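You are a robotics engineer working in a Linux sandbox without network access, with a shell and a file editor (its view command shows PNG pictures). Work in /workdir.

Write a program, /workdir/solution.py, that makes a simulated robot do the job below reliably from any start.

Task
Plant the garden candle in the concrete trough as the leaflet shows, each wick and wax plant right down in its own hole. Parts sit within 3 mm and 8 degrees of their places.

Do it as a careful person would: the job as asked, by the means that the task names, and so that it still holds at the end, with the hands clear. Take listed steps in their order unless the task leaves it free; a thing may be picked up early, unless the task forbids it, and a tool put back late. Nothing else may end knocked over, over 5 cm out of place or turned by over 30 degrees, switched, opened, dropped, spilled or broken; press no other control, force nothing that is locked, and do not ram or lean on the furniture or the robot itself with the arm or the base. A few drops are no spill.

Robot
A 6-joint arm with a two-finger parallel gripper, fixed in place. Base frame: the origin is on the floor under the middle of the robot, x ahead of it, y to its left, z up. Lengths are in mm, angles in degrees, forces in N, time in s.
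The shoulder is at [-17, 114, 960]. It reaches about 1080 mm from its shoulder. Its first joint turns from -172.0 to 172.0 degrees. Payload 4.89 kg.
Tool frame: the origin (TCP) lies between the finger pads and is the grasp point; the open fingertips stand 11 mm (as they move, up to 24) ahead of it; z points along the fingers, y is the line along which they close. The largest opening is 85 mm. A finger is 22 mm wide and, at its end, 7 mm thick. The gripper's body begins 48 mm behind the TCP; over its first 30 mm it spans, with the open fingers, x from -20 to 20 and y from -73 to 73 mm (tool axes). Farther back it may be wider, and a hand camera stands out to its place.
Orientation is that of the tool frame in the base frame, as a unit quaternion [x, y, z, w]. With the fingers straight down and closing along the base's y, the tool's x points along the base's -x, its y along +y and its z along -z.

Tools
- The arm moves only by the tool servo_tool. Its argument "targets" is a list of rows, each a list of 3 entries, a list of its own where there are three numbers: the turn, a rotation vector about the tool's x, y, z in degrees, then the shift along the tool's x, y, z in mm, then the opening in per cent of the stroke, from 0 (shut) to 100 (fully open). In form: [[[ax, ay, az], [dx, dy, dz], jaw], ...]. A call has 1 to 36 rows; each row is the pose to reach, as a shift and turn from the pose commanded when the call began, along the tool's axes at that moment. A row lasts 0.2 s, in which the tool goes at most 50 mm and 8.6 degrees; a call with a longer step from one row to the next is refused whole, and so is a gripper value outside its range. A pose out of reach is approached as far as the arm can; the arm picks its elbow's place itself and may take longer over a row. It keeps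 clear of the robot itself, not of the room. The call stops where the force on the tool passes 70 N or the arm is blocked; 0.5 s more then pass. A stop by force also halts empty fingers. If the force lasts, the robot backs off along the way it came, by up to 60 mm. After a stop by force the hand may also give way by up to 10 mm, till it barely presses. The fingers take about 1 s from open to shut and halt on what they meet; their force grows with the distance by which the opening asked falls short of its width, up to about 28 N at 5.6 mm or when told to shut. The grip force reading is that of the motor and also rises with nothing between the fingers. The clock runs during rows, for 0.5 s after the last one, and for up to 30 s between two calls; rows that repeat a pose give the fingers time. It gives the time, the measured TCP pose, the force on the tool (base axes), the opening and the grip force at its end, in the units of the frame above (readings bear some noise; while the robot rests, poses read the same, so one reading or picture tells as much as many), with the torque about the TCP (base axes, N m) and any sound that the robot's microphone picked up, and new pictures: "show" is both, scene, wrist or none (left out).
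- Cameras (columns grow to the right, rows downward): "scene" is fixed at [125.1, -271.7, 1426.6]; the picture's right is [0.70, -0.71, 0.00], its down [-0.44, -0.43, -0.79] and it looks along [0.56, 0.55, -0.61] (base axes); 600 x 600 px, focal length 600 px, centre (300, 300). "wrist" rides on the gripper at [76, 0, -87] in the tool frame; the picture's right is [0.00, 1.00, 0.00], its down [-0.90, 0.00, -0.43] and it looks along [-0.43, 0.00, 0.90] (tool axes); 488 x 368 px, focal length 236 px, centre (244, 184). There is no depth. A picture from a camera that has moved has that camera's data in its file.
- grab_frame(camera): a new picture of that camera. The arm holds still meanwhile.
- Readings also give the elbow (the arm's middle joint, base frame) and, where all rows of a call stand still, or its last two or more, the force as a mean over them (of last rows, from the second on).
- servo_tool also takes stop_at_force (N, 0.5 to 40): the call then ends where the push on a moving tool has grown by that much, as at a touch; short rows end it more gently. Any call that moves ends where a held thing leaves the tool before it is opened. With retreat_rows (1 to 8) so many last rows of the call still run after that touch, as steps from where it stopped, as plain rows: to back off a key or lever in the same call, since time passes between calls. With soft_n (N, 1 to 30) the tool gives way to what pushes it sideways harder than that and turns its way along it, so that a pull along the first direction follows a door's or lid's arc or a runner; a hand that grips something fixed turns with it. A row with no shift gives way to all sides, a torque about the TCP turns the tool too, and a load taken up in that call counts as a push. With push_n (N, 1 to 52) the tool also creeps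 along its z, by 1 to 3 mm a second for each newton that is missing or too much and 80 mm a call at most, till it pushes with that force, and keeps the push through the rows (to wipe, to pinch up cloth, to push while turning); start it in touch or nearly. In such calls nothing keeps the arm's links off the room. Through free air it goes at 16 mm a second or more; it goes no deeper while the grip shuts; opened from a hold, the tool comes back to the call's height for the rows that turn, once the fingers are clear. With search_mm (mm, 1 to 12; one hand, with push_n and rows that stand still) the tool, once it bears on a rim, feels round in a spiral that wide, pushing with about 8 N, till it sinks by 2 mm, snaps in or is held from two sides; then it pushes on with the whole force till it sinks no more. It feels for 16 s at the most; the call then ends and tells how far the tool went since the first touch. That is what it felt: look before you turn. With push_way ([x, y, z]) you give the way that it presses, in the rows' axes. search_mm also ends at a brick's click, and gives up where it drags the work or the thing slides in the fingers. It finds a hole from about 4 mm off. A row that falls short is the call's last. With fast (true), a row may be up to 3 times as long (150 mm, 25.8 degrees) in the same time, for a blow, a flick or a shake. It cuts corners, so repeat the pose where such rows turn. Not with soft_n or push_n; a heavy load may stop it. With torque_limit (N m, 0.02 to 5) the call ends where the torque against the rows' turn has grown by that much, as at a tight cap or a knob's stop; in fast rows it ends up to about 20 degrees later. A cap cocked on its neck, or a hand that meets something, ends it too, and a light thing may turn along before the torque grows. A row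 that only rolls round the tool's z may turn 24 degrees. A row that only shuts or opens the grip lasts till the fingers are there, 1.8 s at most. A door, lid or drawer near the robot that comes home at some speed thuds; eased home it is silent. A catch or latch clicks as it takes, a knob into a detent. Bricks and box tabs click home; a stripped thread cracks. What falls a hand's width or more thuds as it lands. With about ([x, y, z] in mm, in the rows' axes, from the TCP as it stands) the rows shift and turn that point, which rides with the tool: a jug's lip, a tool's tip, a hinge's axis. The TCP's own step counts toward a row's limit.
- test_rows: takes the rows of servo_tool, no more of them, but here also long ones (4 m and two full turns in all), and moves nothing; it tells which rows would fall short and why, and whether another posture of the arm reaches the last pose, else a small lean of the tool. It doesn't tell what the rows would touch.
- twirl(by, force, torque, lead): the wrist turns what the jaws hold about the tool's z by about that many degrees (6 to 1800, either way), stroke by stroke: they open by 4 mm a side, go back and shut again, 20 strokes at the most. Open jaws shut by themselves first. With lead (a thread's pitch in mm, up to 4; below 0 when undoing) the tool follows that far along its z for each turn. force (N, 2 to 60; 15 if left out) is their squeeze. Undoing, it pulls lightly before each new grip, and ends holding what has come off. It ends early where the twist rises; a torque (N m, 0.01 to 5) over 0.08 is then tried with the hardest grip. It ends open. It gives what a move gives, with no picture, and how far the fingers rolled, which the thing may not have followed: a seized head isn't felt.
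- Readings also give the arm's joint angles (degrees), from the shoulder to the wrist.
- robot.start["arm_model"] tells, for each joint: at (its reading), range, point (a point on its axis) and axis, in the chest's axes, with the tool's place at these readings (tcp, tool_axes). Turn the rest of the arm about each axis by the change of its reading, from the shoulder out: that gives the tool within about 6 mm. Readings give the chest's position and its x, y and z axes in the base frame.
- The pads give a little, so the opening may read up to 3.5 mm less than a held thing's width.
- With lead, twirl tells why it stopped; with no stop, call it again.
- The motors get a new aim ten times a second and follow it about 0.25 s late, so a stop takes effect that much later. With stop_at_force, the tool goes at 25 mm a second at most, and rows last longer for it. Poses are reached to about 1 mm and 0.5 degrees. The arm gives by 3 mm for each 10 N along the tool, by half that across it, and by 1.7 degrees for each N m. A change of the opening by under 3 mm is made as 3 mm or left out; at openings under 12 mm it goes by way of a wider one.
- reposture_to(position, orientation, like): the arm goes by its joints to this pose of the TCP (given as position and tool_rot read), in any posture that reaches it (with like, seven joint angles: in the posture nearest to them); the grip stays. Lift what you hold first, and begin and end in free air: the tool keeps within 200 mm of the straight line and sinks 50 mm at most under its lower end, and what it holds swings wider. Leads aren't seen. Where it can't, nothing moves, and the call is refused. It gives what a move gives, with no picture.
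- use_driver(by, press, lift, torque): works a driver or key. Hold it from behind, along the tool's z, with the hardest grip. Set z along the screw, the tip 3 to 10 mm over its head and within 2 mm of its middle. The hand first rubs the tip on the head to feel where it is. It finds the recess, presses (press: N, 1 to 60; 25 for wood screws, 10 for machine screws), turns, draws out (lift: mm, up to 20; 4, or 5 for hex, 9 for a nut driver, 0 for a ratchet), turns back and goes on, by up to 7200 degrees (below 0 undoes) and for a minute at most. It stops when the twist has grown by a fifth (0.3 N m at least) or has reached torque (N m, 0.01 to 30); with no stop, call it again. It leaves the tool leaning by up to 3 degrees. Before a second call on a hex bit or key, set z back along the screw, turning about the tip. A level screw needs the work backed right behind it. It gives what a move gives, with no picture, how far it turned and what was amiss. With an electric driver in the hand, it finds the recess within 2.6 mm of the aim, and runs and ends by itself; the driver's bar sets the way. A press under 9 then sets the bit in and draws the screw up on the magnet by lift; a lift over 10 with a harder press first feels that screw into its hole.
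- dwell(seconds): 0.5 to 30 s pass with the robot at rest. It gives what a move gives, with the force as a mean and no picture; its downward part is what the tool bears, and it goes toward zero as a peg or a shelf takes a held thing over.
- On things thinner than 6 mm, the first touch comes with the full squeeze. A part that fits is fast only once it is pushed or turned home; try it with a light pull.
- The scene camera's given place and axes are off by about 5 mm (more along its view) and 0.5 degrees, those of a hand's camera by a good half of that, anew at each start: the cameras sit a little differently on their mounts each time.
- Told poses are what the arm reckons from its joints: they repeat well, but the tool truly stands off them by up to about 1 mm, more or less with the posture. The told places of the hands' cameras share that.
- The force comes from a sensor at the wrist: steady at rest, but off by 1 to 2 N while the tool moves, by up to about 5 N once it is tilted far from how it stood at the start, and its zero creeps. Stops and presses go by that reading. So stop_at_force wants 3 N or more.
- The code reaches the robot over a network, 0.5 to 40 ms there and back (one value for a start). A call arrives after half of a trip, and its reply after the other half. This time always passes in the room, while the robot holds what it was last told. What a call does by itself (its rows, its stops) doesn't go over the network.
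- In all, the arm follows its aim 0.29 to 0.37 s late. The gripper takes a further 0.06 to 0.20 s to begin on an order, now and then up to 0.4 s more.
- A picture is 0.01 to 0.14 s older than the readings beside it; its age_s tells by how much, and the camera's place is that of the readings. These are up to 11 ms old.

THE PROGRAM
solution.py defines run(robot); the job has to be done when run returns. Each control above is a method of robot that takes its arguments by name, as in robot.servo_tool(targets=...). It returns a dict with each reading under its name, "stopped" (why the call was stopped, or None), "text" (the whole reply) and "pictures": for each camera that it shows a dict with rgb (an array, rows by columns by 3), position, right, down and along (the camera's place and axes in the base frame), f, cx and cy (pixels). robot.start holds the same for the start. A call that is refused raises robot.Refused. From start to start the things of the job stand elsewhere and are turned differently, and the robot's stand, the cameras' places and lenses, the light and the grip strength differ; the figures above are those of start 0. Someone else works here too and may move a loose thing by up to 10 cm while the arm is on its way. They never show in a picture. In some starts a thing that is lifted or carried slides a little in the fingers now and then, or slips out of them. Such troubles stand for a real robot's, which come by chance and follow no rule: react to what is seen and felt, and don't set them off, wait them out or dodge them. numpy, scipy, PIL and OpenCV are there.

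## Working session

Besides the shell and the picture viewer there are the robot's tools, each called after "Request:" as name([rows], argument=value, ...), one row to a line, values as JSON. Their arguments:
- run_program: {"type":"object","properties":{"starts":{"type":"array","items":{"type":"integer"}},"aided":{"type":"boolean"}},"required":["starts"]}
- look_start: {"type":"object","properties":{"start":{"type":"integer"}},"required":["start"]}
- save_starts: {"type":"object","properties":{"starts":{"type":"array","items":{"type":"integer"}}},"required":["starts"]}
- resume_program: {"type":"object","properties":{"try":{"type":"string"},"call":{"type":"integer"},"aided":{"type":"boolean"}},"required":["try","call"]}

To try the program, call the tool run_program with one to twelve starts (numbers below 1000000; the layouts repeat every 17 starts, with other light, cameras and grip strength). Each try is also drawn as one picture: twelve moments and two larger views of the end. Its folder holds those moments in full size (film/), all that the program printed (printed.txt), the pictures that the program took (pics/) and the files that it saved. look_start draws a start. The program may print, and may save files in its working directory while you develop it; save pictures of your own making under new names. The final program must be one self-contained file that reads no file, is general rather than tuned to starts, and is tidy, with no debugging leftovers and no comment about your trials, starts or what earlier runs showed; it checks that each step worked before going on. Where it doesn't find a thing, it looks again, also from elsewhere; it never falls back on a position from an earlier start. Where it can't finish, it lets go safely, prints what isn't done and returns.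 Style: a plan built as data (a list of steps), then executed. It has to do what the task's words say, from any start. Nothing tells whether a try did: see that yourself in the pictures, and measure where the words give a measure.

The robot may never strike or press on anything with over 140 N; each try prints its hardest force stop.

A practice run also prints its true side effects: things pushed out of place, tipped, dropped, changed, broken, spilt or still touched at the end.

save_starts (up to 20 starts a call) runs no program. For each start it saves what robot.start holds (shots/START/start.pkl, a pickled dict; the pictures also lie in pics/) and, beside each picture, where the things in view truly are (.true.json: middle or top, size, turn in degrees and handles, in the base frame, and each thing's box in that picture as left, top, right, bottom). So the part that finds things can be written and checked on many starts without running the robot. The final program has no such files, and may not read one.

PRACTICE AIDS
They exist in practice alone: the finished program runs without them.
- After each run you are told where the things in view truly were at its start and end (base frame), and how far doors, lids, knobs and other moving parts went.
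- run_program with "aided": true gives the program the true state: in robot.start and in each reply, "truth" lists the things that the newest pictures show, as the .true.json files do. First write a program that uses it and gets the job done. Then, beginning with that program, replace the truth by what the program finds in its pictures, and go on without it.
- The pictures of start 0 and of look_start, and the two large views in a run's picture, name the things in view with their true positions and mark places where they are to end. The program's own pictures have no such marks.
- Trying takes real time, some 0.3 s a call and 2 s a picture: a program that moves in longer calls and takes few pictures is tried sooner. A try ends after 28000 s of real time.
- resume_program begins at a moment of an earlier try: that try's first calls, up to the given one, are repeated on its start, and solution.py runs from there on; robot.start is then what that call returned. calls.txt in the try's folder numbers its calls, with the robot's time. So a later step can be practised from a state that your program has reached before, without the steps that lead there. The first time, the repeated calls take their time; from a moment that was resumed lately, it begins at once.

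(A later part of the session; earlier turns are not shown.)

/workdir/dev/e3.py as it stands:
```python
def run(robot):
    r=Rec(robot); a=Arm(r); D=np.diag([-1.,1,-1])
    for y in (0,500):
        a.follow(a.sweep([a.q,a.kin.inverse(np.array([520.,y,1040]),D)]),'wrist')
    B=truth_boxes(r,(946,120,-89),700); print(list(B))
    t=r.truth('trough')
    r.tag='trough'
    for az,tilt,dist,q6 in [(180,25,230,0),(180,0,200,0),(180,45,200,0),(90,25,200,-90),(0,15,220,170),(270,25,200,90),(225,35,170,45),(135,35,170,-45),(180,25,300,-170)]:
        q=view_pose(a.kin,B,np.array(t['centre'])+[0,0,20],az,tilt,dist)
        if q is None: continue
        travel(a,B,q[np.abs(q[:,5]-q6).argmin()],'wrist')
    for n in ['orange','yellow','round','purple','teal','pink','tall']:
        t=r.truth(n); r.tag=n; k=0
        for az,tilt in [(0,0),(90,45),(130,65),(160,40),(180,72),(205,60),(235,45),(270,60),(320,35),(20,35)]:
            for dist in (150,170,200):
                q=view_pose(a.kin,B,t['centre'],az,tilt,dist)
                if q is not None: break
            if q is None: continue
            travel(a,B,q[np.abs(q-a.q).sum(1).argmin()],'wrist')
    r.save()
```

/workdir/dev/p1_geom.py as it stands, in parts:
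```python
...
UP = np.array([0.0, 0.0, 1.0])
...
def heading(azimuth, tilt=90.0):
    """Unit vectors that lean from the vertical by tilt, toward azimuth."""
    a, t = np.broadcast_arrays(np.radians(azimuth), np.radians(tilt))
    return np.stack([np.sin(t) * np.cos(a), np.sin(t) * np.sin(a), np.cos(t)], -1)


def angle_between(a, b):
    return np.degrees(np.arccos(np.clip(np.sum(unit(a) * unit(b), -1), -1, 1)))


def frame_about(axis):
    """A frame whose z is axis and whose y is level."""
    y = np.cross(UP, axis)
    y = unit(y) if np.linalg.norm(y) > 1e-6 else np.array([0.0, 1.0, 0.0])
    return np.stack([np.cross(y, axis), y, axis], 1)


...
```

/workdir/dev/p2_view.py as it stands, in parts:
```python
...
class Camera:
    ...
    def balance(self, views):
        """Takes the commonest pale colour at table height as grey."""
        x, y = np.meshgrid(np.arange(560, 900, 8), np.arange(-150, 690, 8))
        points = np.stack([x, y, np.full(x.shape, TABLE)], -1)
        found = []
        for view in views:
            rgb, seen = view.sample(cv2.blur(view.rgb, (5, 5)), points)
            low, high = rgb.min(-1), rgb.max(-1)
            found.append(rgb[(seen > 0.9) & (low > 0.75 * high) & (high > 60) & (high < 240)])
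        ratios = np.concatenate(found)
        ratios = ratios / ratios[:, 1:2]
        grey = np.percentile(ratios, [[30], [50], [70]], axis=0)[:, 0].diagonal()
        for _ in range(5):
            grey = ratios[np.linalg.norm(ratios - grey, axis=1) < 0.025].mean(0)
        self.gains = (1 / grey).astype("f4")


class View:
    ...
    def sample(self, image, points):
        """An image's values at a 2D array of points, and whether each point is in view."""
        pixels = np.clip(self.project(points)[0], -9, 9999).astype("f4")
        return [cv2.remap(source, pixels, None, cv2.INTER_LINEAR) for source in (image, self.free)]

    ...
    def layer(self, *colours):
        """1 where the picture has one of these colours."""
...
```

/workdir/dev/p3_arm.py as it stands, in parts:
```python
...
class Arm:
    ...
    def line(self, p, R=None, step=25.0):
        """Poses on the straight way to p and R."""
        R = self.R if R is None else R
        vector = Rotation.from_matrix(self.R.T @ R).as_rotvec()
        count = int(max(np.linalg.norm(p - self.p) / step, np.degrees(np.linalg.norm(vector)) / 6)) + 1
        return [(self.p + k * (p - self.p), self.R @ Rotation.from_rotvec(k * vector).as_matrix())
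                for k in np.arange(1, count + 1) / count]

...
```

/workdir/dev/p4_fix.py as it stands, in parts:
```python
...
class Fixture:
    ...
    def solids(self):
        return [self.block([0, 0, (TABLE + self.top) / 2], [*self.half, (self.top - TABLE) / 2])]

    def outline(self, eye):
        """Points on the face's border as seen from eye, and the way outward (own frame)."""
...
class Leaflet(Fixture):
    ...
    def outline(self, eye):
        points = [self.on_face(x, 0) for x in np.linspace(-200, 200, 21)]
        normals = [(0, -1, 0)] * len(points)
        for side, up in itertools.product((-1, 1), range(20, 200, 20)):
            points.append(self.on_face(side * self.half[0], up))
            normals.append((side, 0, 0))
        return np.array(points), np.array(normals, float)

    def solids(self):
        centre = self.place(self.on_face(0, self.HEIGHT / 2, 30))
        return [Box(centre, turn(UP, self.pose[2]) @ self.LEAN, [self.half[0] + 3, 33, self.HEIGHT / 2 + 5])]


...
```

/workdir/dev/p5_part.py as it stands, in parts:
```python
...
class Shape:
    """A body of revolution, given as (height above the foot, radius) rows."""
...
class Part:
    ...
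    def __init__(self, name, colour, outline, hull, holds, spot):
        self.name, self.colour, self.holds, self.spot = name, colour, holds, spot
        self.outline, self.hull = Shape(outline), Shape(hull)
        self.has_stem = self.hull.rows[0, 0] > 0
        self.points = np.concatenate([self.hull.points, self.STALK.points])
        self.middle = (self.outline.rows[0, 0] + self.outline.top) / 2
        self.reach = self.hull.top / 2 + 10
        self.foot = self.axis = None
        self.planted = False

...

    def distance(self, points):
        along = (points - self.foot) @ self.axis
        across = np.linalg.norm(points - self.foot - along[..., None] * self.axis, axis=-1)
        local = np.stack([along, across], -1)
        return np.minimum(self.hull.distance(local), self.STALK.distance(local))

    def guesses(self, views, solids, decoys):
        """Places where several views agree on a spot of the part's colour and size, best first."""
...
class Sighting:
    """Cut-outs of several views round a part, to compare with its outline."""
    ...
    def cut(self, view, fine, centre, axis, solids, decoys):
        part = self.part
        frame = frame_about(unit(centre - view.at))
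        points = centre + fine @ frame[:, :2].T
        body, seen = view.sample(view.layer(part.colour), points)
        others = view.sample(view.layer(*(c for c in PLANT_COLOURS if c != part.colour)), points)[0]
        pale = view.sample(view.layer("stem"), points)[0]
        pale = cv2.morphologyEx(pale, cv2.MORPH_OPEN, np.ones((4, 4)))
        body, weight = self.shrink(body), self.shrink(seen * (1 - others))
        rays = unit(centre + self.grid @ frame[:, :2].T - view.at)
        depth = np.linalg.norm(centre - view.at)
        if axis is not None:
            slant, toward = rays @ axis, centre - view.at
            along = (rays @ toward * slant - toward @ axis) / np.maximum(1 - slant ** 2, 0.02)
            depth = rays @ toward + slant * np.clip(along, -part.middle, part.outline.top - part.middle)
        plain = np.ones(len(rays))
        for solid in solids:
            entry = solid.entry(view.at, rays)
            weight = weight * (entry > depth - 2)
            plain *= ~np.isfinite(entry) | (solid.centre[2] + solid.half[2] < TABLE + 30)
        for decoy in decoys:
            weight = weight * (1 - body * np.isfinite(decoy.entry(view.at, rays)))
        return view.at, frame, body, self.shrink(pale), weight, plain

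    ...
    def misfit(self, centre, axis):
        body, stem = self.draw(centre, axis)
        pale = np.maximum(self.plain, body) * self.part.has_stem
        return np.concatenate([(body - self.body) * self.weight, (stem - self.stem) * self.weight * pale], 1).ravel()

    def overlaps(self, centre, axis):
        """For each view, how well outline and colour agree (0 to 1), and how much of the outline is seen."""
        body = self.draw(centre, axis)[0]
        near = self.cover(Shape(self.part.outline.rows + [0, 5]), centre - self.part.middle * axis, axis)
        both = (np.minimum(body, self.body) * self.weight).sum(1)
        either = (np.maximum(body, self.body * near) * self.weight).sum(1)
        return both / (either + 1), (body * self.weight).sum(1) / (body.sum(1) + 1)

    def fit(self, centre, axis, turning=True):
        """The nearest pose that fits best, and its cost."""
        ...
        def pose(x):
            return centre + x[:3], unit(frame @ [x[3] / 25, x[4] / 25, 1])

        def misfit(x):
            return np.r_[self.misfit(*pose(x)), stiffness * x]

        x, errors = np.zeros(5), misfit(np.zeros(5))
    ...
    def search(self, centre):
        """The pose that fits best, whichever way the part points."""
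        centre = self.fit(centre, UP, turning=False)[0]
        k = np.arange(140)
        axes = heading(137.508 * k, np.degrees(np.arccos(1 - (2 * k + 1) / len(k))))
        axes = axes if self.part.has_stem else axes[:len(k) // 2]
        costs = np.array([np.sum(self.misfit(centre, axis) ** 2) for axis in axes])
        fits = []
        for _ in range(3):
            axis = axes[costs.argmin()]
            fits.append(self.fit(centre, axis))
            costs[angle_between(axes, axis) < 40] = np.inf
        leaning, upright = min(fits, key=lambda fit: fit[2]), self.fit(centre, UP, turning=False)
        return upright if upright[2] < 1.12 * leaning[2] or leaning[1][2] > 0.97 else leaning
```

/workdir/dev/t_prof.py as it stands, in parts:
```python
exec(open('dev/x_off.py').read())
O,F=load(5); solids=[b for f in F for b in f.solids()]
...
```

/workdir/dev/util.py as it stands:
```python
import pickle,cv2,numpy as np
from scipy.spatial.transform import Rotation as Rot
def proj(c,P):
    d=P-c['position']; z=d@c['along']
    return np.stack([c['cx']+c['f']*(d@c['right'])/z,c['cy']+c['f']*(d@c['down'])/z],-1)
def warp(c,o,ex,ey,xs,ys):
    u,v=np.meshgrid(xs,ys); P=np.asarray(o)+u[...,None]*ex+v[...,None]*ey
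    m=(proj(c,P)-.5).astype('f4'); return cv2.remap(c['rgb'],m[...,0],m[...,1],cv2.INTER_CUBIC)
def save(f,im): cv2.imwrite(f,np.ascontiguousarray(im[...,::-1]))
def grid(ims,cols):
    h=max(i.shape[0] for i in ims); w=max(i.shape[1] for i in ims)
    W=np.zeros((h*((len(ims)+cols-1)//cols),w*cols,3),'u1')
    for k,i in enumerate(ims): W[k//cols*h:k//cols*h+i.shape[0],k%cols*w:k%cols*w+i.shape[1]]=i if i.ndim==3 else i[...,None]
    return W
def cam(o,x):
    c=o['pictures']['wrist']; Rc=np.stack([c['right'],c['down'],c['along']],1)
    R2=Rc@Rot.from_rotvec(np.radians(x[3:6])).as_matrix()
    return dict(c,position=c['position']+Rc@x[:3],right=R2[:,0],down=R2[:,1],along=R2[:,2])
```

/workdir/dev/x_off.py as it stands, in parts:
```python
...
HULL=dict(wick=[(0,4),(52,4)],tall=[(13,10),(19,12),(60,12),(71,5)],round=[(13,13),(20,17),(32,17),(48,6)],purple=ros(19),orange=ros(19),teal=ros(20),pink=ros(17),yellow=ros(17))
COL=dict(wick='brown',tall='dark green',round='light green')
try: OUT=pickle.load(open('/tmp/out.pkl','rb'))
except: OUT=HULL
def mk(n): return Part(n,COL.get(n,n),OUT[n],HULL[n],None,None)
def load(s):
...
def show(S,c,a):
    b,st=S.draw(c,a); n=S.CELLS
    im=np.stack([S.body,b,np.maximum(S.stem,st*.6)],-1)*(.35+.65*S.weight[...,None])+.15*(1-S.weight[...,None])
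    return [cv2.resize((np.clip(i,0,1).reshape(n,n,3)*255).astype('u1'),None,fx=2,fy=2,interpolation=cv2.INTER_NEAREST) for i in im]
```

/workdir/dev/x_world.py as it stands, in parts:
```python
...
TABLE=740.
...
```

View /tmp/a.png

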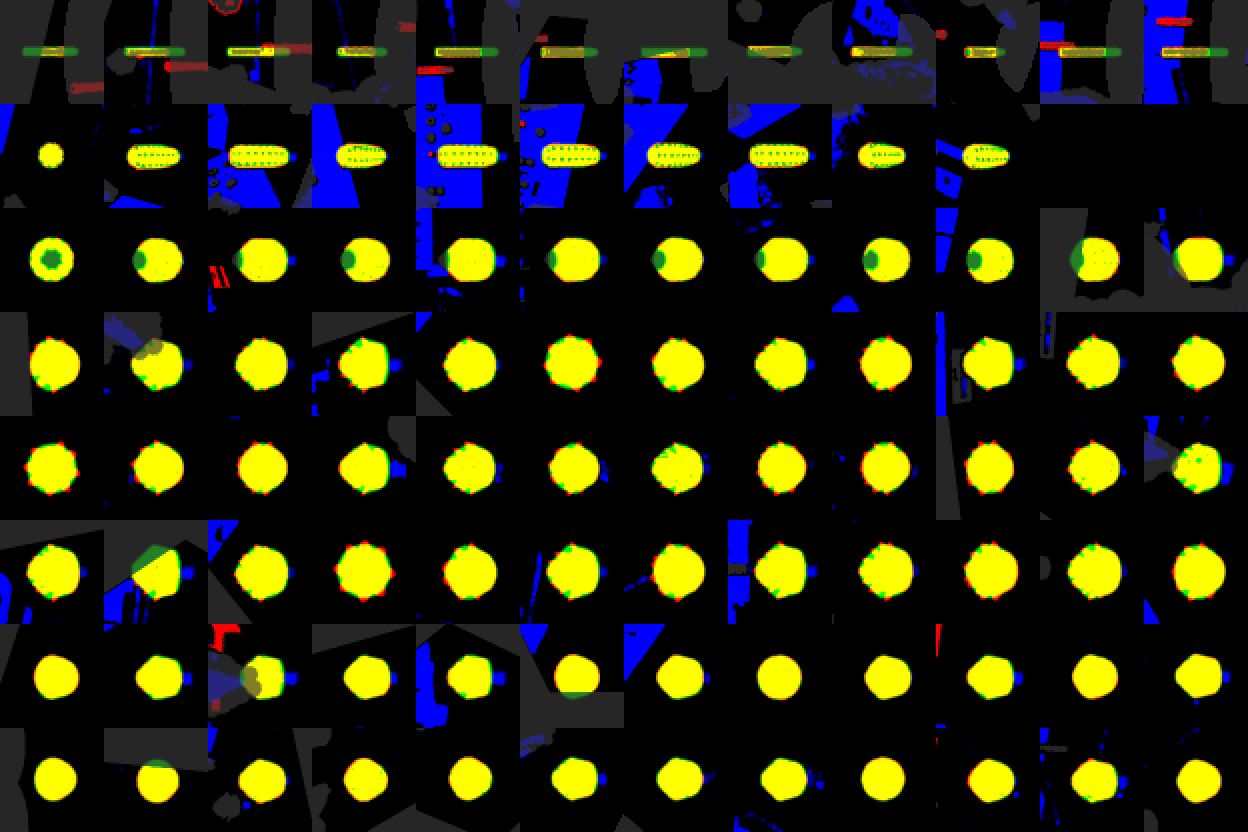

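```bash
cd /workdir && python - <<'E'
s=open('dev/p5_part.py').read()
s=s.replace("""        others = view.sample(view.layer(*(c for c in PLANT_COLOURS if c != part.colour)), points)[0]
""","""        others = np.maximum(view.sample(view.layer(*PLANT_COLOURS), points)[0] - body, 0)
""")
open('dev/p5_part.py','w').write(s)
s=open('dev/x_off.py').read()
s=s.replace("""try: OUT=pickle.load(open('/tmp/out.pkl','rb'))
except: OUT=HULL""","""def ro(R): return [(13,.75*R),(25.3,.89*R),(29,.86*R),(41.4,4.8)]
BL=[(13,12),(27,14.5),(38.5,4.8)]
OUT=dict(wick=[(0,3.4),(52,3.4)],tall=[(13,7.8),(19,9.8),(63.5,10.4),(70,7)],round=[(13,11.7),(20,15.9),(36,16),(46.4,6.9)],purple=ro(19),orange=ro(18.6),teal=ro(20),pink=BL,yellow=BL)""")
open('dev/x_off.py','w').write(s)
E
cat > dev/t_part.py <<'E'
exec(open('dev/x_off.py').read())
ims=[]
for s in [int(a) for a in sys.argv[1:]] or [0,2,3,7,8,9,10,11,12,13,15,16]:
    O,F=load(s); solids=[b for f in F for b in f.solids()]; SV=[o for o in O if o['tag']=='survey']; line=[]
    for n in HULL:
        p=mk(n); decoys=[b for f in F for b in f.solids() if f.name=='leaflet' or f.name==n]
        def tr(O): return [t for o in O for t in o['truth'] if n in t['name'] and ('wax' in t['name'] or 'wick' in t['name'])]
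        T=tr(SV); V=[o['view'] for o in SV]; G=list(itertools.islice(p.guesses(V,solids,decoys),4))
        d=[min([np.linalg.norm(g-t['centre']) for t in T]+[999]) for g in G]
        line.append(f"{n[:2]}{[int(x) for x in d]}")
        C=[o for o in O if o['tag']==n]
        if not C: continue
        V=[o['view'] for o in C]; T=tr(C[-1:]) or tr(C)
        G=list(itertools.islice(p.guesses(V,solids,decoys),2))
        if not G: print('  no guess',n); continue
        t0=time.time(); c,a=G[0],None
        S=Sighting(p,V,c,a,solids,decoys); c,a,cost=S.search(c)
        S=Sighting(p,V,c,a,solids,decoys); c,a,cost=S.fit(c,a,a[2]<1)
        mid=c+(p.hull.top/2-p.middle)*a; t=min(T,key=lambda t:np.linalg.norm(mid-t['centre']))
        low=(c-p.middle*a+p.points@frame_about(a).T)[:,2].min()
        print('  ',s,n,len(V),mid-t['centre'],'tilt',t['tilt'],angle_between(a,UP).round(),'low %.1f'%(low-740),S.overlaps(c,a)[0].round(2).tolist(),round(time.time()-t0,1))
        if t['tilt']: i=show(S,c,a)[:4]; ims+=i+[0*i[0]]*(4-len(i))
    print(s,' '.join(line))
save('/tmp/a.png',grid(ims,12))
E
python dev/t_part.py
```

```text
   0 wick 2 [-0.2 -0.3 -2.2] tilt 0 3.0 low 2.6 [0.83, 0.87] 0.1
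   0 teal 4 [-0.8 -1.5 -1.4] tilt 46 15.0 low -5.2 [0.89, 0.81, 0.88, 0.9] 0.3
0 wi[9, 999, 999, 20] ta[15, 29] ro[14, 18, 47, 76] pu[9, 21, 47, 63] or[4, 27, 35, 118] te[5, 35, 75, 57] pi[6, 24, 70, 56] ye[2]
   2 wick 2 [-0.2 -0.6 -0.5] tilt 0 0.0 low 4.4 [0.85, 0.86] 0.1
   2 teal 4 [ -0.6  17.6 -11.9] tilt 137 0.0 low -11.4 [0.4, 0.8, 0.65, 0.36] 0.3
   2 yellow 3 [ 0.2 -0.7  0. ] tilt 0 0.0 low -0.5 [0.96, 0.95, 0.95] 0.2
2 wi[713, 734, 700, 134] ta[11, 32, 52, 50] ro[6, 27, 54, 56] pu[7, 24, 50, 58] or[1, 999, 30, 999] te[9, 22, 51, 35] pi[1, 64, 31, 34] ye[2, 31, 55, 61]
   3 wick 2 [-0.4  0.3 -0.2] tilt 0 0.0 low 4.8 [0.81, 0.89] 0.1
   3 round 3 [ 0.1 -1.3  1.5] tilt 121 123.0 low 1.9 [0.92, 0.92, 0.91] 0.2
3 wi[9, 9, 23, 931] ta[15, 29, 35, 56] ro[5, 26, 53, 72] pu[7, 24, 64, 54] or[2, 939, 911, 882] te[5, 35, 33] pi[6, 31, 54, 62] ye[7, 37, 53, 44]
   7 wick 2 [-0.6  0.4 -0.1] tilt 0 0.0 low 4.9 [0.87, 0.87] 0.1
   7 tall 3 [-0.3  0.   0.1] tilt 0 1.0 low -0.5 [0.8, 0.81, 0.83] 0.3
   7 purple 4 [-0.3 -1.7 -6. ] tilt 157 0.0 low -4.5 [0.77, 0.76, 0.79, 0.77] 0.3
   7 teal 4 [-0.4 -0.8  1.8] tilt 90 90.0 low 0.8 [0.89, 0.91, 0.87, 0.88] 0.3
7 wi[20, 92, 23, 6] ta[29, 18, 68, 65] ro[7, 23] pu[9, 32, 58, 77] or[2, 32, 999, 999] te[6, 38, 26] pi[4, 332, 373, 305] ye[1, 68, 30, 54]
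   8 wick 2 [  20.9 -101.2  -46.2] tilt 0 38.0 low -38.0 [0.0, 0.67] 0.1
   8 yellow 4 [ 0.5 -0.4  1.4] tilt 131 132.0 low 1.6 [0.89, 0.83, 0.88, 0.92] 0.3
8 wi[9, 20, 196, 9] ta[9, 29, 43, 57] ro[7, 23, 24, 57] pu[7, 40] or[6, 26, 999, 999] te[1, 32, 50, 63] pi[1, 48, 188, 32] ye[4, 28, 61, 87]
   9 wick 2 [0.1 0.1 0.1] tilt 0 0.0 low 5.1 [0.87, 0.92] 0.1
   9 tall 4 [-0.4  1.   0.8] tilt 90 90.0 low 0.8 [0.82, 0.8, 0.84, 0.87] 0.4
   9 orange 3 [0.4 0.4 1.2] tilt 0 0.0 low 0.7 [0.85, 0.87, 0.91] 0.2
9 wi[20, 9, 111, 20] ta[15, 18, 49, 59] ro[13, 44, 74, 272] pu[4, 30, 54, 59] or[1, 999, 999, 33] te[1, 30, 50, 60] pi[3, 480, 33, 44] ye[2, 28, 64, 44]
   10 wick 2 [-0.2 -0.3  0. ] tilt 0 0.0 low 5.0 [0.86, 0.84] 0.1
   10 pink 4 [-0.1  1.   1.8] tilt 131 131.0 low 2.0 [0.85, 0.79, 0.86, 0.88] 0.3
   10 yellow 4 [-0.   0.5  1.5] tilt 115 113.0 low 1.9 [0.92, 0.8, 0.9, 0.91] 0.3
10 wi[6, 17, 138, 129] ta[32, 9, 43, 41] ro[8, 33, 58, 90] pu[1, 58, 32, 55] or[9, 20, 999, 999] te[2, 30, 33, 72] pi[8, 35, 59, 66] ye[5]
   11 wick 2 [-0.1  0.  -0.1] tilt 0 0.0 low 4.9 [0.88, 0.8] 0.1
   11 tall 4 [0.  0.3 0.4] tilt 90 90.0 low 0.2 [0.81, 0.8, 0.81, 0.86] 0.3
   11 round 3 [ 0.4  0.6 -0.8] tilt 0 0.0 low -0.8 [0.83, 0.92, 0.9] 0.2
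   11 purple 4 [ 1.4 -2.3 -6.1] tilt 134 0.0 low -5.6 [0.79, 0.79, 0.78, 0.79] 0.3
11 wi[20, 3, 117, 130] ta[23, 12, 42, 72] ro[15, 18, 74, 68] pu[6, 69, 62, 57] or[1, 30, 999, 999] te[1, 31, 55, 65] pi[1, 443, 491, 421] ye[2, 31, 73, 79]
   12 wick 2 [-1.2 -0.6  0.7] tilt 0 2.0 low 5.5 [0.83, 0.86] 0.1
   12 tall 4 [-0.6  1.   1.8] tilt 90 90.0 low 1.8 [0.0, 0.84, 0.85, 0.83] 0.3
   12 purple 3 [-0.7 -0.4  1. ] tilt 0 0.0 low 0.5 [0.9, 0.91, 0.9] 0.2
   12 teal 4 [-1.1  0.6  1.1] tilt 136 135.0 low 1.7 [0.88, 0.88, 0.83, 0.86] 0.3
12 wi[740, 999, 999, 724] ta[12, 24, 34, 40] ro[4, 27, 28, 55] pu[5, 25, 55, 49] or[2, 40, 999, 999] te[10, 20, 86] pi[2, 31, 51, 61] ye[1, 32, 53, 64]
   13 wick 2 [-0.  -0.3 -0.6] tilt 0 0.0 low 4.4 [0.81, 0.84] 0.1
   13 teal 4 [ 0.3 -2.7 -5.7] tilt 136 0.0 low -5.2 [0.8, 0.76, 0.76, 0.8] 0.3
   13 pink 4 [-0.3 -1.1  1.8] tilt 131 130.0 low 2.0 [0.89, 0.92, 0.88, 0.91] 0.3
13 wi[7, 854, 836, 6] ta[15, 29, 34] ro[10, 67, 22, 98] pu[3, 29, 50, 62] or[4, 76, 999, 34] te[11, 78, 34, 58] pi[8, 27, 57, 87] ye[1, 31, 85, 61]
   15 wick 2 [-0.4  0.8 -0.2] tilt 0 0.0 low 4.8 [0.86, 0.9] 0.1
   15 tall 3 [ 0.8  0.4 -0.4] tilt 0 1.0 low -1.0 [0.8, 0.86, 0.83] 0.3
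   15 pink 4 [-1.1 -0.1  0.9] tilt 131 131.0 low 1.1 [0.84, 0.91, 0.91, 0.93] 0.3
15 wi[4, 120, 9, 99] ta[29, 18, 19, 56] ro[12, 20, 41, 66] pu[1, 63, 32, 33] or[7, 25, 999, 999] te[7, 37, 49, 50] pi[9, 23, 41, 54] ye[1, 32, 63, 53]
   16 wick 2 [-0.3  0.5 -1.6] tilt 0 0.0 low 3.4 [0.81, 0.9] 0.1
   16 purple 4 [-0.5  0.7  0.5] tilt 134 134.0 low 1.7 [0.87, 0.86, 0.88, 0.87] 0.3
16 wi[6, 897, 750, 183] ta[21, 26, 45, 20] ro[16, 15, 67, 80] pu[7, 29] or[4, 35, 999, 999] te[4, 35, 56, 68] pi[1, 33, 646, 84] ye[2, 46, 69, 54]
```

View /tmp/a.png

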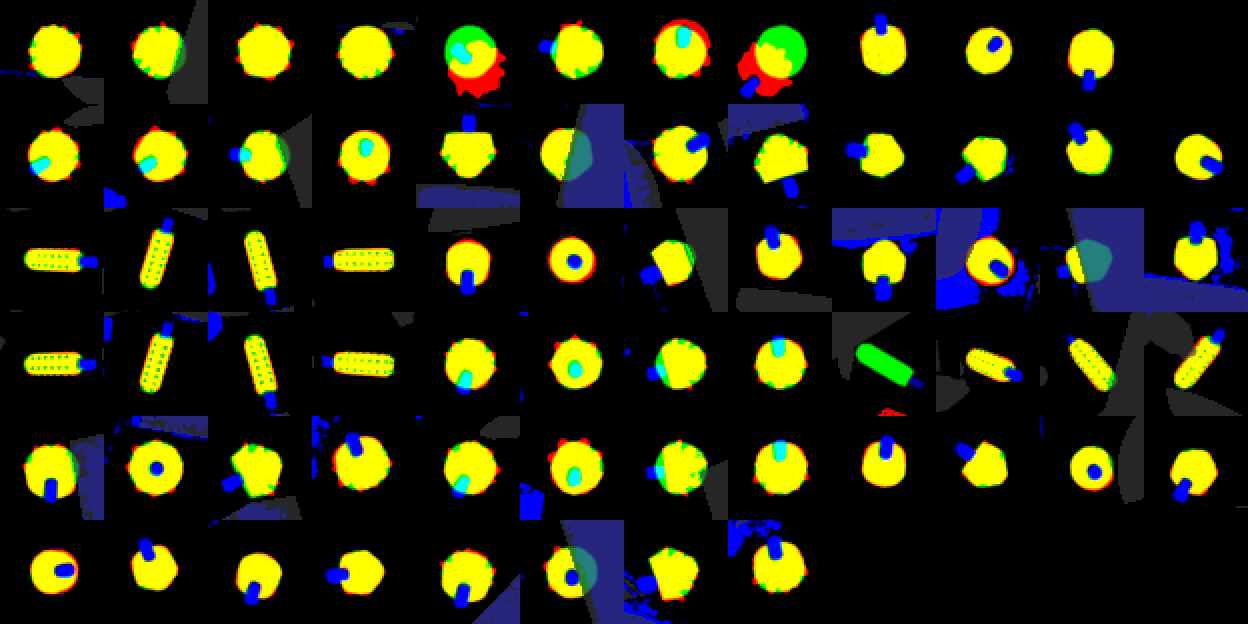

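```bash
cd /workdir && python - <<'E'
s=open('dev/p5_part.py').read()
s=s.replace("""        self.middle = (self.outline.rows[0, 0] + self.outline.top) / 2
""","""        heights = np.linspace(self.outline.rows[0, 0], self.outline.top)
        self.middle = np.average(heights, weights=np.interp(heights, *self.outline.rows.T) ** 2)
""")
s=s.replace("""    def distance(self, points):
        along""","""    def lowest(self, axis):
        \"\"\"How far the part reaches below its foot when it points along axis.\"\"\"
        z, radius = np.vstack([self.hull.rows, self.STALK.rows]).T
        return np.max(radius * np.hypot(*axis[:2]) - z * axis[2])

    def distance(self, points):
        along""")
s=s.replace("""            return np.r_[self.misfit(*pose(x)), stiffness * x]
""","""            middle, way = pose(x)
            gap = middle[2] - self.part.middle * way[2] - self.part.lowest(way) - TABLE
            return np.r_[self.misfit(middle, way), stiffness * x, 1.5 * min(gap, 0)]
""")
s=s.replace("for _ in range(3):\n            axis = axes","for _ in range(5):\n            axis = axes")
open('dev/p5_part.py','w').write(s)
E
cat > dev/t_prof2.py <<'E'
exec(open('dev/x_off.py').read())
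I={}
for s in [5,0,3,7,8,9,10,11,12,13,15,16]:
    O,F=load(s); solids=[b for f in F for b in f.solids()]
    for n in HULL:
        C=[o for o in O if o.get('tag')==n]
        if not C or n=='wick': continue
        if s==12 and n=='tall': C=C[1:]
        if s==5: C=C[::2]
        t=[t for o in C[::-1] for t in o['truth'] if n in t['name'] and 'wax' in t['name']][0]; p=mk(n); V=[o['view'] for o in C]
        decoys=[b for f in F for b in f.solids() if f.name=='leaflet' or f.name==n]; mid=np.array(t['centre'])
        S=Sighting(p,V,mid,None,solids,decoys); A=heading(np.arange(0,360,6),t['tilt']); k=p.middle-p.hull.top/2
        a=A[np.argmin([np.sum(S.misfit(mid+k*a,a)**2) for a in A])]; S=Sighting(p,V,mid+k*a,a,solids,decoys)
        c,a2,_=S.fit(mid+k*a,a,t['tilt']>0); az=np.degrees(np.arctan2(a2[1],a2[0])); a=heading(az,t['tilt'])
        print(s,n,t['tilt'],az.round(),end='; ')
        I.setdefault({'pink':'bloom','yellow':'bloom','tall':'tall','round':'round'}.get(n,'ros'),[]).append((n,p,S,mid+k*a,a))
print()
for g,L in I.items():
    rows={'ros':[(13,.8),(17,.82),(26,.89),(33,.65),(41.4,.25)],'bloom':[(13,.78),(17,.8),(27,.85),(33,.62),(38.5,.28)],'tall':[(13,.7),(19,.85),(63,.87),(70,.58)],'round':[(13,.7),(20,.93),(36,.94),(46,.4)]}[g]; rows=np.array(rows)*[1,18]
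    def res(x):
        r=[]
        for n,p,S,c,a in L:
            p.outline=Shape((rows+(x-10).reshape(-1,2))*[1,p.hull.radius/18]); r.append(S.misfit(c,a))
        return np.concatenate(r+[.5*(x-10)])
    f=least_squares(res,np.full(rows.size,10.),diff_step=.03,max_nfev=20); print(g,len(L),((rows+(f.x-10).reshape(-1,2))/[1,18]).round(2).tolist(),np.sum(res(np.full(rows.size,10.))**2).round(),round(2*f.cost))
E
python dev/t_prof2.py
```

```text
5 tall 0 -131.0; 5 round 0 -132.0; 5 purple 0 -109.0; 5 orange 0 -143.0; 5 teal 0 -155.0; 5 pink 0 122.0; 5 yellow 0 1.0; 0 teal 46 -93.0; 3 round 121 83.0; 7 tall 0 -171.0; 7 purple 157 -121.0; 7 teal 90 93.0; 8 yellow 131 163.0; 9 tall 90 -2.0; 9 orange 0 30.0; 10 pink 131 -76.0; 10 yellow 115 -89.0; 11 tall 90 -3.0; 11 round 0 99.0; 11 purple 134 -87.0; 12 tall 90 -116.0; 12 purple 0 51.0; 12 teal 136 -70.0; 13 teal 136 -97.0; 13 pink 131 63.0; 15 tall 0 -129.0; 15 pink 131 4.0; 16 purple 134 -83.0; 
tall 6 [[15.01, 0.78], [21.15, 0.87], [65.68, 0.85], [68.87, 0.53]] 783.0 743
round 3 [[14.45, 0.8], [20.82, 0.96], [35.78, 0.93], [44.51, 0.47]] 415.0 398
ros 12 [[13.25, 0.77], [19.72, 0.86], [24.89, 0.92], [30.82, 0.78], [40.29, 0.33]] 2827.0 2641
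bloom 7 [[13.43, 0.78], [17.0, 0.8], [25.92, 0.87], [31.87, 0.63], [39.29, 0.18]] 1582.0 1528
```

```bash
cd /workdir && python - <<'E'
s=open('dev/x_off.py').read()
a=s.index('def ro(R)'); b=s.index('def mk(')
s=s[:a]+'''def sc(rows,R): return [(z,k*R) for z,k in rows]
RO=[(13.2,.77),(25,.92),(31,.78),(40.3,.33)]; BL=[(13.3,.78),(26,.87),(32,.63),(39,.2)]
OUT=dict(wick=[(0,3.4),(52,3.4)],tall=sc([(14,.78),(21,.87),(65.5,.85),(69,.53)],12),round=sc([(14,.78),(21,.96),(36,.93),(45,.45)],17),purple=sc(RO,19),orange=sc(RO,19),teal=sc(RO,20),pink=sc(BL,17),yellow=sc(BL,17))
'''+s[b:]
open('dev/x_off.py','w').write(s)
E
python dev/t_part.py | grep -v "wick 2" | grep -v "wi\["
```

```text
   0 teal 4 [-0.1  0.7 -0.6] tilt 46 44.0 low -1.3 [0.9, 0.88, 0.88, 0.91] 0.4
   2 teal 4 [ 0.5 12.2 -4.7] tilt 137 136.0 low -4.0 [0.35, 0.86, 0.8, 0.38] 0.4
   2 yellow 3 [ 0.4 -0.7  0.9] tilt 0 0.0 low 0.4 [0.93, 0.93, 0.92] 0.3
   3 round 3 [ 0.  -1.1  1.5] tilt 121 122.0 low 1.8 [0.94, 0.92, 0.93] 0.4
   7 tall 3 [-0.4  0.1  0.9] tilt 0 0.0 low 0.4 [0.78, 0.81, 0.83] 0.3
   7 purple 4 [ 0.5 -0.4  1.5] tilt 157 156.0 low 1.7 [0.88, 0.88, 0.88, 0.86] 0.3
   7 teal 4 [-0.3 -0.5  1.7] tilt 90 88.0 low 0.7 [0.89, 0.91, 0.87, 0.87] 0.3
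   8 yellow 4 [ 0.2 -0.2  1.3] tilt 131 131.0 low 1.5 [0.87, 0.82, 0.87, 0.91] 0.3
   9 tall 4 [-0.2  0.9  0.8] tilt 90 90.0 low 0.7 [0.86, 0.85, 0.88, 0.88] 0.6
   9 orange 3 [0.8 0.4 1. ] tilt 0 0.0 low 0.5 [0.84, 0.84, 0.88] 0.3
   10 pink 4 [-0.1  0.5  1.6] tilt 131 128.0 low 1.6 [0.9, 0.87, 0.86, 0.92] 0.5
   10 yellow 4 [-0.   0.2  1.4] tilt 115 112.0 low 1.8 [0.91, 0.86, 0.86, 0.9] 0.4
   11 tall 4 [0.2 0.2 0.5] tilt 90 90.0 low 0.4 [0.84, 0.85, 0.86, 0.86] 0.6
   11 round 3 [0.6 0.6 0. ] tilt 0 4.0 low -0.1 [0.83, 0.92, 0.9] 0.4
   11 purple 4 [1.3 0.5 0.3] tilt 134 137.0 low 1.1 [0.88, 0.86, 0.88, 0.89] 0.4
   12 tall 4 [-0.8  0.6  1.8] tilt 90 89.0 low 1.6 [0.0, 0.87, 0.85, 0.87] 0.6
   12 purple 3 [-0.5 -0.3  1.2] tilt 0 0.0 low 0.7 [0.9, 0.91, 0.9] 0.4
   12 teal 4 [-1.   0.5  1.2] tilt 136 134.0 low 1.7 [0.88, 0.88, 0.84, 0.87] 0.5
   13 teal 4 [ 0.4 -0.   0.8] tilt 136 135.0 low 1.4 [0.89, 0.87, 0.87, 0.89] 0.4
   13 pink 4 [-0.1 -1.   1.5] tilt 131 130.0 low 1.7 [0.93, 0.93, 0.9, 0.94] 0.4
   15 tall 3 [0.9 0.3 0.6] tilt 0 2.0 low 0.0 [0.81, 0.86, 0.84] 0.4
   15 pink 4 [-0.8 -0.1  0.7] tilt 131 131.0 low 0.9 [0.91, 0.93, 0.94, 0.93] 0.5
   16 purple 4 [-0.6  0.7  0.2] tilt 134 136.0 low 1.2 [0.88, 0.87, 0.89, 0.89] 0.4
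```

```bash
cd /workdir
python - <<'E'
import pickle,numpy as np
from scipy.spatial.transform import Rotation as R
for s in range(0,34,2):
    o=pickle.load(open(f'/workdir/shots/{s}/start.pkl','rb')); print(s,o['position'],np.round(o['joint angles']),o['width'])
L=pickle.load(open('/workdir/runs/007_start5/log.pkl','rb'))
seen=set()
for o in L:
    x=[l for l in o['text'].split('\n') if l.split(':')[0] not in ('clock','position','tool_rot','ft_force','torque','width','finger_force','elbow','chest position','chest axes','joint angles',"joints allow a turn about the tool's z of")]
    k=(o.get('stopped') or '')[:25]+''.join(l[:15] for l in x)
    if k not in seen: seen.add(k); print(o.get('stopped'),x,[k for k in o if k not in L[1]])
E
```

```text
0 [414.1, 401.7, 1013.3] [ 34.   6.   0. 102. 109.  90.  34.] 85.1
2 [545.0, 337.1, 1043.2] [ 22.  13.   0.  90. 103.  90.  22.] 85.2
4 [552.1, -94.7, 1094.1] [-26.  -1.   0.  98.  97.  90. -26.] 85.1
6 [560.4, 25.5, 1080.0] [-13.  -1.   0. 100.  99.  90. -13.] 85.1
8 [391.0, 322.5, 1075.6] [ 27.  -6.   0. 106. 100.  90.  27.] 85.3
10 [197.3, 448.7, 1078.8] [ 56.  -5.   0. 104.  99.  90.  56.] 85.1
12 [557.7, 52.0, 1039.3] [-10.   1.   0. 105. 105.  90. -10.] 85.3
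14 [286.7, 392.9, 1018.0] [ 43.  -5.   0. 114. 108.  90.  43.] 85.2
16 [454.3, -57.6, 999.7] [-28. -13.   0. 122. 110.  90. -28.] 85.2
18 [388.4, 456.2, 995.8] [ 40.  11.   0. 100. 111.  90.  40.] 85.1
20 [299.9, 499.7, 1025.5] [ 50.   8.   0.  98. 107.  90.  50.] 85.3
22 [559.9, 22.5, 1014.6] [-13.   2.   0. 108. 109.  90. -13.] 85.2
24 [524.2, 198.3, 1059.7] [  8.   0.   0. 102. 102.  90.   8.] 85.1
26 [553.6, -89.0, 1072.7] [-26.  -0.   0. 101. 100.  90. -26.] 85.1
28 [463.4, -153.2, 1092.1] [-39. -11.   0. 107.  97.  90. -39.] 85.2
30 [219.7, 477.2, 1054.2] [ 56.   0.   0. 103. 103.  90.  56.] 85.2
32 [498.4, 243.3, 1077.3] [ 14.  -0.   0. 100. 100.  90.  13.] 85.0
None [] ['arm_model']
None ['mean force: [-0.31, -0.03, 0.34]'] ['mean force']
stopped in row 12: the force on the tool changed by as much as was asked; the commanded pose now lies on the row's line, as far along as the tool got ["stopped in row 12: the force on the tool changed by as much as was asked; the commanded pose now lies on the row's line, as far along as the tool got"] ['stopped in row 12']
None ['mean force: [-3.16, -1.07, 13.48]'] ['mean force']
None ['mean force: [0.07, 0.31, -0.07]'] ['mean force']
None ['mean force: [-2.34, 4.28, 14.46]'] ['mean force']
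None ['mean force: [-1.74, 8.59, 3.04]'] ['mean force']
stopped in row 19: the force on the tool changed by as much as was asked; the commanded pose now lies on the row's line, as far along as the tool got ["stopped in row 19: the force on the tool changed by as much as was asked; the commanded pose now lies on the row's line, as far along as the tool got"] ['stopped in row 19']
stopped in row 7: the force on the tool changed by as much as was asked; the commanded pose now lies on the row's line, as far along as the tool got ["stopped in row 7: the force on the tool changed by as much as was asked; the commanded pose now lies on the row's line, as far along as the tool got"] ['stopped in row 7']
stopped in row 3: it sank and bears again, or is held from two sides; the commanded pose is now the measured one ['mean force: [-1.79, -0.63, 6.04]', 'the tool went since the first touch: [-1.0, -0.2, -11.3]', 'stopped in row 3: it sank and bears again, or is held from two sides; the commanded pose is now the measured one'] ['mean force', 'the tool went since the first touch', 'stopped in row 3']
stopped in row 16: the force on the tool changed by as much as was asked; the commanded pose now lies on the row's line, as far along as the tool got ["stopped in row 16: the force on the tool changed by as much as was asked; the commanded pose now lies on the row's line, as far along as the tool got"] ['stopped in row 16']
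stopped in row 4: the force on the tool changed by as much as was asked; the commanded pose now lies on the row's line, as far along as the tool got ["stopped in row 4: the force on the tool changed by as much as was asked; the commanded pose now lies on the row's line, as far along as the tool got"] ['stopped in row 4']
stopped in row 6: the force on the tool changed by as much as was asked; the commanded pose now lies on the row's line, as far along as the tool got ["stopped in row 6: the force on the tool changed by as much as was asked; the commanded pose now lies on the row's line, as far along as the tool got"] ['stopped in row 6']
stopped in row 3: it sank and bears again, or is held from two sides; the commanded pose is now the measured one ['mean force: [-0.36, 0.34, 5.36]', 'the tool went since the first touch: [2.2, 1.2, -12.9]', 'stopped in row 3: it sank and bears again, or is held from two sides; the commanded pose is now the measured one'] ['mean force', 'the tool went since the first touch', 'stopped in row 3']
stopped in row 18: the force on the tool changed by as much as was asked; the commanded pose now lies on the row's line, as far along as the tool got ["stopped in row 18: the force on the tool changed by as much as was asked; the commanded pose now lies on the row's line, as far along as the tool got"] ['stopped in row 18']
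stopped in row 14: the force on the tool changed by as much as was asked; the commanded pose now lies on the row's line, as far along as the tool got ["stopped in row 14: the force on the tool changed by as much as was asked; the commanded pose now lies on the row's line, as far along as the tool got"] ['stopped in row 14']
stopped in row 13: the force on the tool changed by as much as was asked; the commanded pose now lies on the row's line, as far along as the tool got ["stopped in row 13: the force on the tool changed by as much as was asked; the commanded pose now lies on the row's line, as far along as the tool got"] ['stopped in row 13']
```

```bash
cd /workdir && python - <<'E'
import pickle,numpy as np
L=pickle.load(open('/workdir/runs/007_start5/log.pkl','rb'))
for i,o in list(enumerate(L))[14:50]: print(i,o.get('tag'),o['clock'],o['position'],o['ft_force'],o['width'],o['finger_force'],(o.get('stopped') or '')[:40])
E
grep -n "push_n" dev/e4.py dev/e3.py | head
```

```text
14 purple probe 24.1 [722.9, 291.4, 803.4] [0.4, 0.2, 0.3] 46.5 0.0 
15 purple probe 25.6 [722.8, 291.2, 804.9] [0.1, 0.3, 3.6] 36.5 43.5 
16 purple probe 26.7 [722.7, 291.2, 803.5] [-0.5, -0.6, 1.6] 46.0 0.0 
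17 purple probe 27.6 [723.2, 292.4, 812.6] [0.0, 0.1, 0.2] 46.0 0.0 
18 purple probe 28.9 [723.3, 291.5, 812.7] [0.5, -2.3, 0.7] 36.8 42.5 
19 purple probe 30.2 [723.3, 291.5, 812.8] [0.0, 0.4, -0.1] 46.5 0.0 
20 purple probe 31.1 [722.7, 291.9, 815.8] [0.0, -0.2, -0.3] 46.5 0.0 
21 purple probe 32.6 [722.7, 291.6, 816.2] [0.2, -1.0, 0.0] 36.8 42.7 
22 purple probe 33.7 [722.6, 291.8, 815.7] [-0.2, -0.6, -0.1] 46.5 0.1 
23 purple probe 34.6 [722.7, 291.7, 818.4] [-0.3, 0.2, 0.0] 46.5 0.1 
24 purple probe 36.2 [723.8, 291.9, 822.2] [-1.0, -0.4, 7.5] 32.8 42.2 
25 purple probe 38.3 [723.6, 292.2, 822.5] [0.2, 0.4, -0.1] 46.5 0.0 
26 purple probe 39.2 [722.6, 290.3, 818.0] [0.2, -0.1, -0.3] 46.5 0.0 
27 purple probe 40.7 [722.6, 291.5, 821.5] [-1.7, 1.2, 7.0] 33.2 42.8 
28 purple probe 43.4 [722.5, 292.0, 823.9] [0.3, 0.0, 0.2] 46.0 0.0 
29 purple probe 44.3 [723.4, 289.6, 819.3] [-0.2, 0.7, 0.0] 46.0 0.0 
30 purple probe 45.8 [723.4, 296.3, 832.0] [-3.3, 14.5, 25.9] 0.0 33.2 
31 purple probe 48.3 [723.5, 296.4, 832.2] [-0.2, 0.3, -0.3] 46.0 0.1 
32 purple probe 49.2 [722.6, 285.8, 815.5] [-0.1, 2.2, 0.7] 46.5 1.1 
33 purple probe 50.7 [721.7, 289.2, 817.7] [-2.5, 10.7, 4.0] 36.8 43.0 
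34 purple probe 52.7 [721.7, 289.4, 817.8] [0.3, 0.0, -0.6] 46.5 0.0 
35 purple probe 53.6 [723.9, 287.1, 827.7] [-0.1, 0.1, -0.2] 46.5 0.0 
36 purple probe 55.1 [723.5, 291.7, 834.2] [-1.8, 10.5, 13.1] 0.0 32.9 
37 purple probe 57.6 [723.5, 292.0, 834.6] [0.1, 0.5, 0.2] 46.5 0.0 
38 purple probe 58.9 [724.0, 287.7, 877.7] [0.1, 0.2, -0.5] 46.5 0.0 
39 purple probe 60.5 [724.1, 287.7, 877.8] [0.0, 0.1, -0.9] 0.0 32.3 
40 purple top 64.7 [724.4, 287.7, 831.5] [-0.1, 0.0, 0.7] 0.0 32.4 stopped in row 19: the force on the tool
41 purple top 65.8 [724.2, 287.6, 861.5] [-0.2, 0.5, -0.4] 0.0 32.7 
42 pink pick 66.9 [724.1, 287.8, 899.8] [0.4, 0.4, -0.4] 48.5 0.2 
43 pink pick 71.0 [515.3, -75.5, 840.3] [0.0, 0.2, -0.4] 48.5 0.0 
44 pink pick 72.3 [515.3, -75.3, 781.2] [0.0, 0.2, 0.3] 48.5 0.0 
45 pink pick 73.2 [515.2, -75.3, 781.2] [-0.2, 0.1, 0.2] 48.5 0.1 
46 pink pick 74.7 [515.2, -75.3, 781.3] [-0.4, 0.3, 0.3] 33.5 42.8 
47 pink pick 76.5 [515.2, -74.6, 890.8] [-0.3, 0.4, -0.3] 33.5 42.8 
48 pink over 80.0 [745.7, 185.5, 889.9] [0.1, 0.0, -0.3] 33.5 42.5 
49 pink over 81.3 [745.7, 185.7, 828.0] [0.4, 0.4, -0.1] 33.5 43.1 
dev/e4.py:17:            r.tag=n+' search'; a.send([(a.p,a.R)]*3,push_n=8,search_mm=5,show='wrist'); print(r.truth(n))
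dev/e4.py:18:        r.tag=n+' push'; a.send([(a.p,a.R)]*8,push_n=15,show='wrist'); print(r.truth(n))
dev/e4.py:31:    a.send([(a.p,a.R)]*8,push_n=15,show='wrist'); a.grip(20); a.follow(a.line(a.p+[0,0,80]),'wrist'); print([t for t in r.log[-1]['truth'] if 'wick' in t['name']])
```

```bash
cd /workdir && python - <<'E'
import pickle,numpy as np
L=pickle.load(open('/workdir/runs/007_start5/log.pkl','rb'))
for i,o in list(enumerate(L))[50:62]+list(enumerate(L))[-10:]: print(i,o.get('tag'),o['clock'],o['position'],o['ft_force'],o['width'],o['finger_force'],(o.get('stopped') or '')[:40])
E
```

```text
50 pink over 82.2 [745.8, 185.7, 828.1] [0.2, -0.1, -0.2] 33.5 42.8 
51 pink down 84.0 [745.5, 186.0, 821.0] [-0.1, -0.1, 1.2] 33.5 43.0 stopped in row 7: the force on the tool 
52 pink search 87.5 [744.5, 185.5, 809.6] [0.6, -0.5, 1.6] 33.5 42.5 stopped in row 3: it sank and bears agai
53 pink push 89.8 [744.6, 185.4, 809.5] [-3.7, -0.6, 15.4] 33.5 42.7 
54 pink push 91.7 [744.5, 185.5, 809.6] [0.4, -0.1, 0.7] 42.0 0.0 
55 pink probe 92.7 [744.4, 185.8, 803.7] [-1.4, 0.0, 4.3] 42.5 0.4 
56 pink probe 94.4 [744.9, 185.8, 805.0] [-1.7, 0.1, 7.5] 33.5 37.2 
57 pink probe 95.9 [744.9, 185.8, 805.0] [0.1, 0.1, 0.4] 42.0 0.1 
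58 pink probe 96.8 [744.2, 186.2, 810.0] [0.2, -0.3, 0.1] 42.0 0.0 
59 pink probe 98.3 [744.4, 186.2, 810.2] [-0.1, 0.2, 0.2] 33.5 43.3 
60 pink probe 99.6 [744.5, 186.2, 810.2] [0.1, 0.1, -0.3] 42.0 0.0 
61 pink probe 100.5 [744.2, 185.2, 816.4] [0.1, 0.0, -0.2] 42.0 0.1 
157 wick 256.7 [657.9, 386.0, 798.6] [-0.2, 0.2, 0.2] 30.0 0.1 
158 wick 258.2 [658.8, 385.6, 798.5] [0.2, 0.2, 0.3] 7.5 43.1 
159 wick 259.9 [657.3, 386.3, 899.5] [0.1, 0.1, 0.1] 7.5 43.1 
160 wick 263.0 [705.0, 109.4, 900.7] [0.1, 0.5, 0.3] 7.5 42.9 
161 wick 264.3 [705.4, 110.2, 841.1] [0.5, 0.3, 0.0] 7.5 42.4 
162 wick 265.2 [705.4, 110.2, 841.2] [0.1, 0.2, 0.0] 7.5 43.0 
163 wick 268.3 [705.9, 110.1, 822.0] [0.5, 1.1, -0.2] 7.5 42.6 stopped in row 13: the force on the tool
164 wick 270.6 [706.5, 109.8, 819.1] [-0.7, 3.5, 14.8] 7.5 42.5 
165 wick 272.8 [706.4, 109.8, 819.3] [0.0, 0.4, 0.2] 20.5 0.0 
166 wick 274.3 [706.1, 109.9, 892.0] [0.1, 0.3, -0.3] 20.5 0.0 
```

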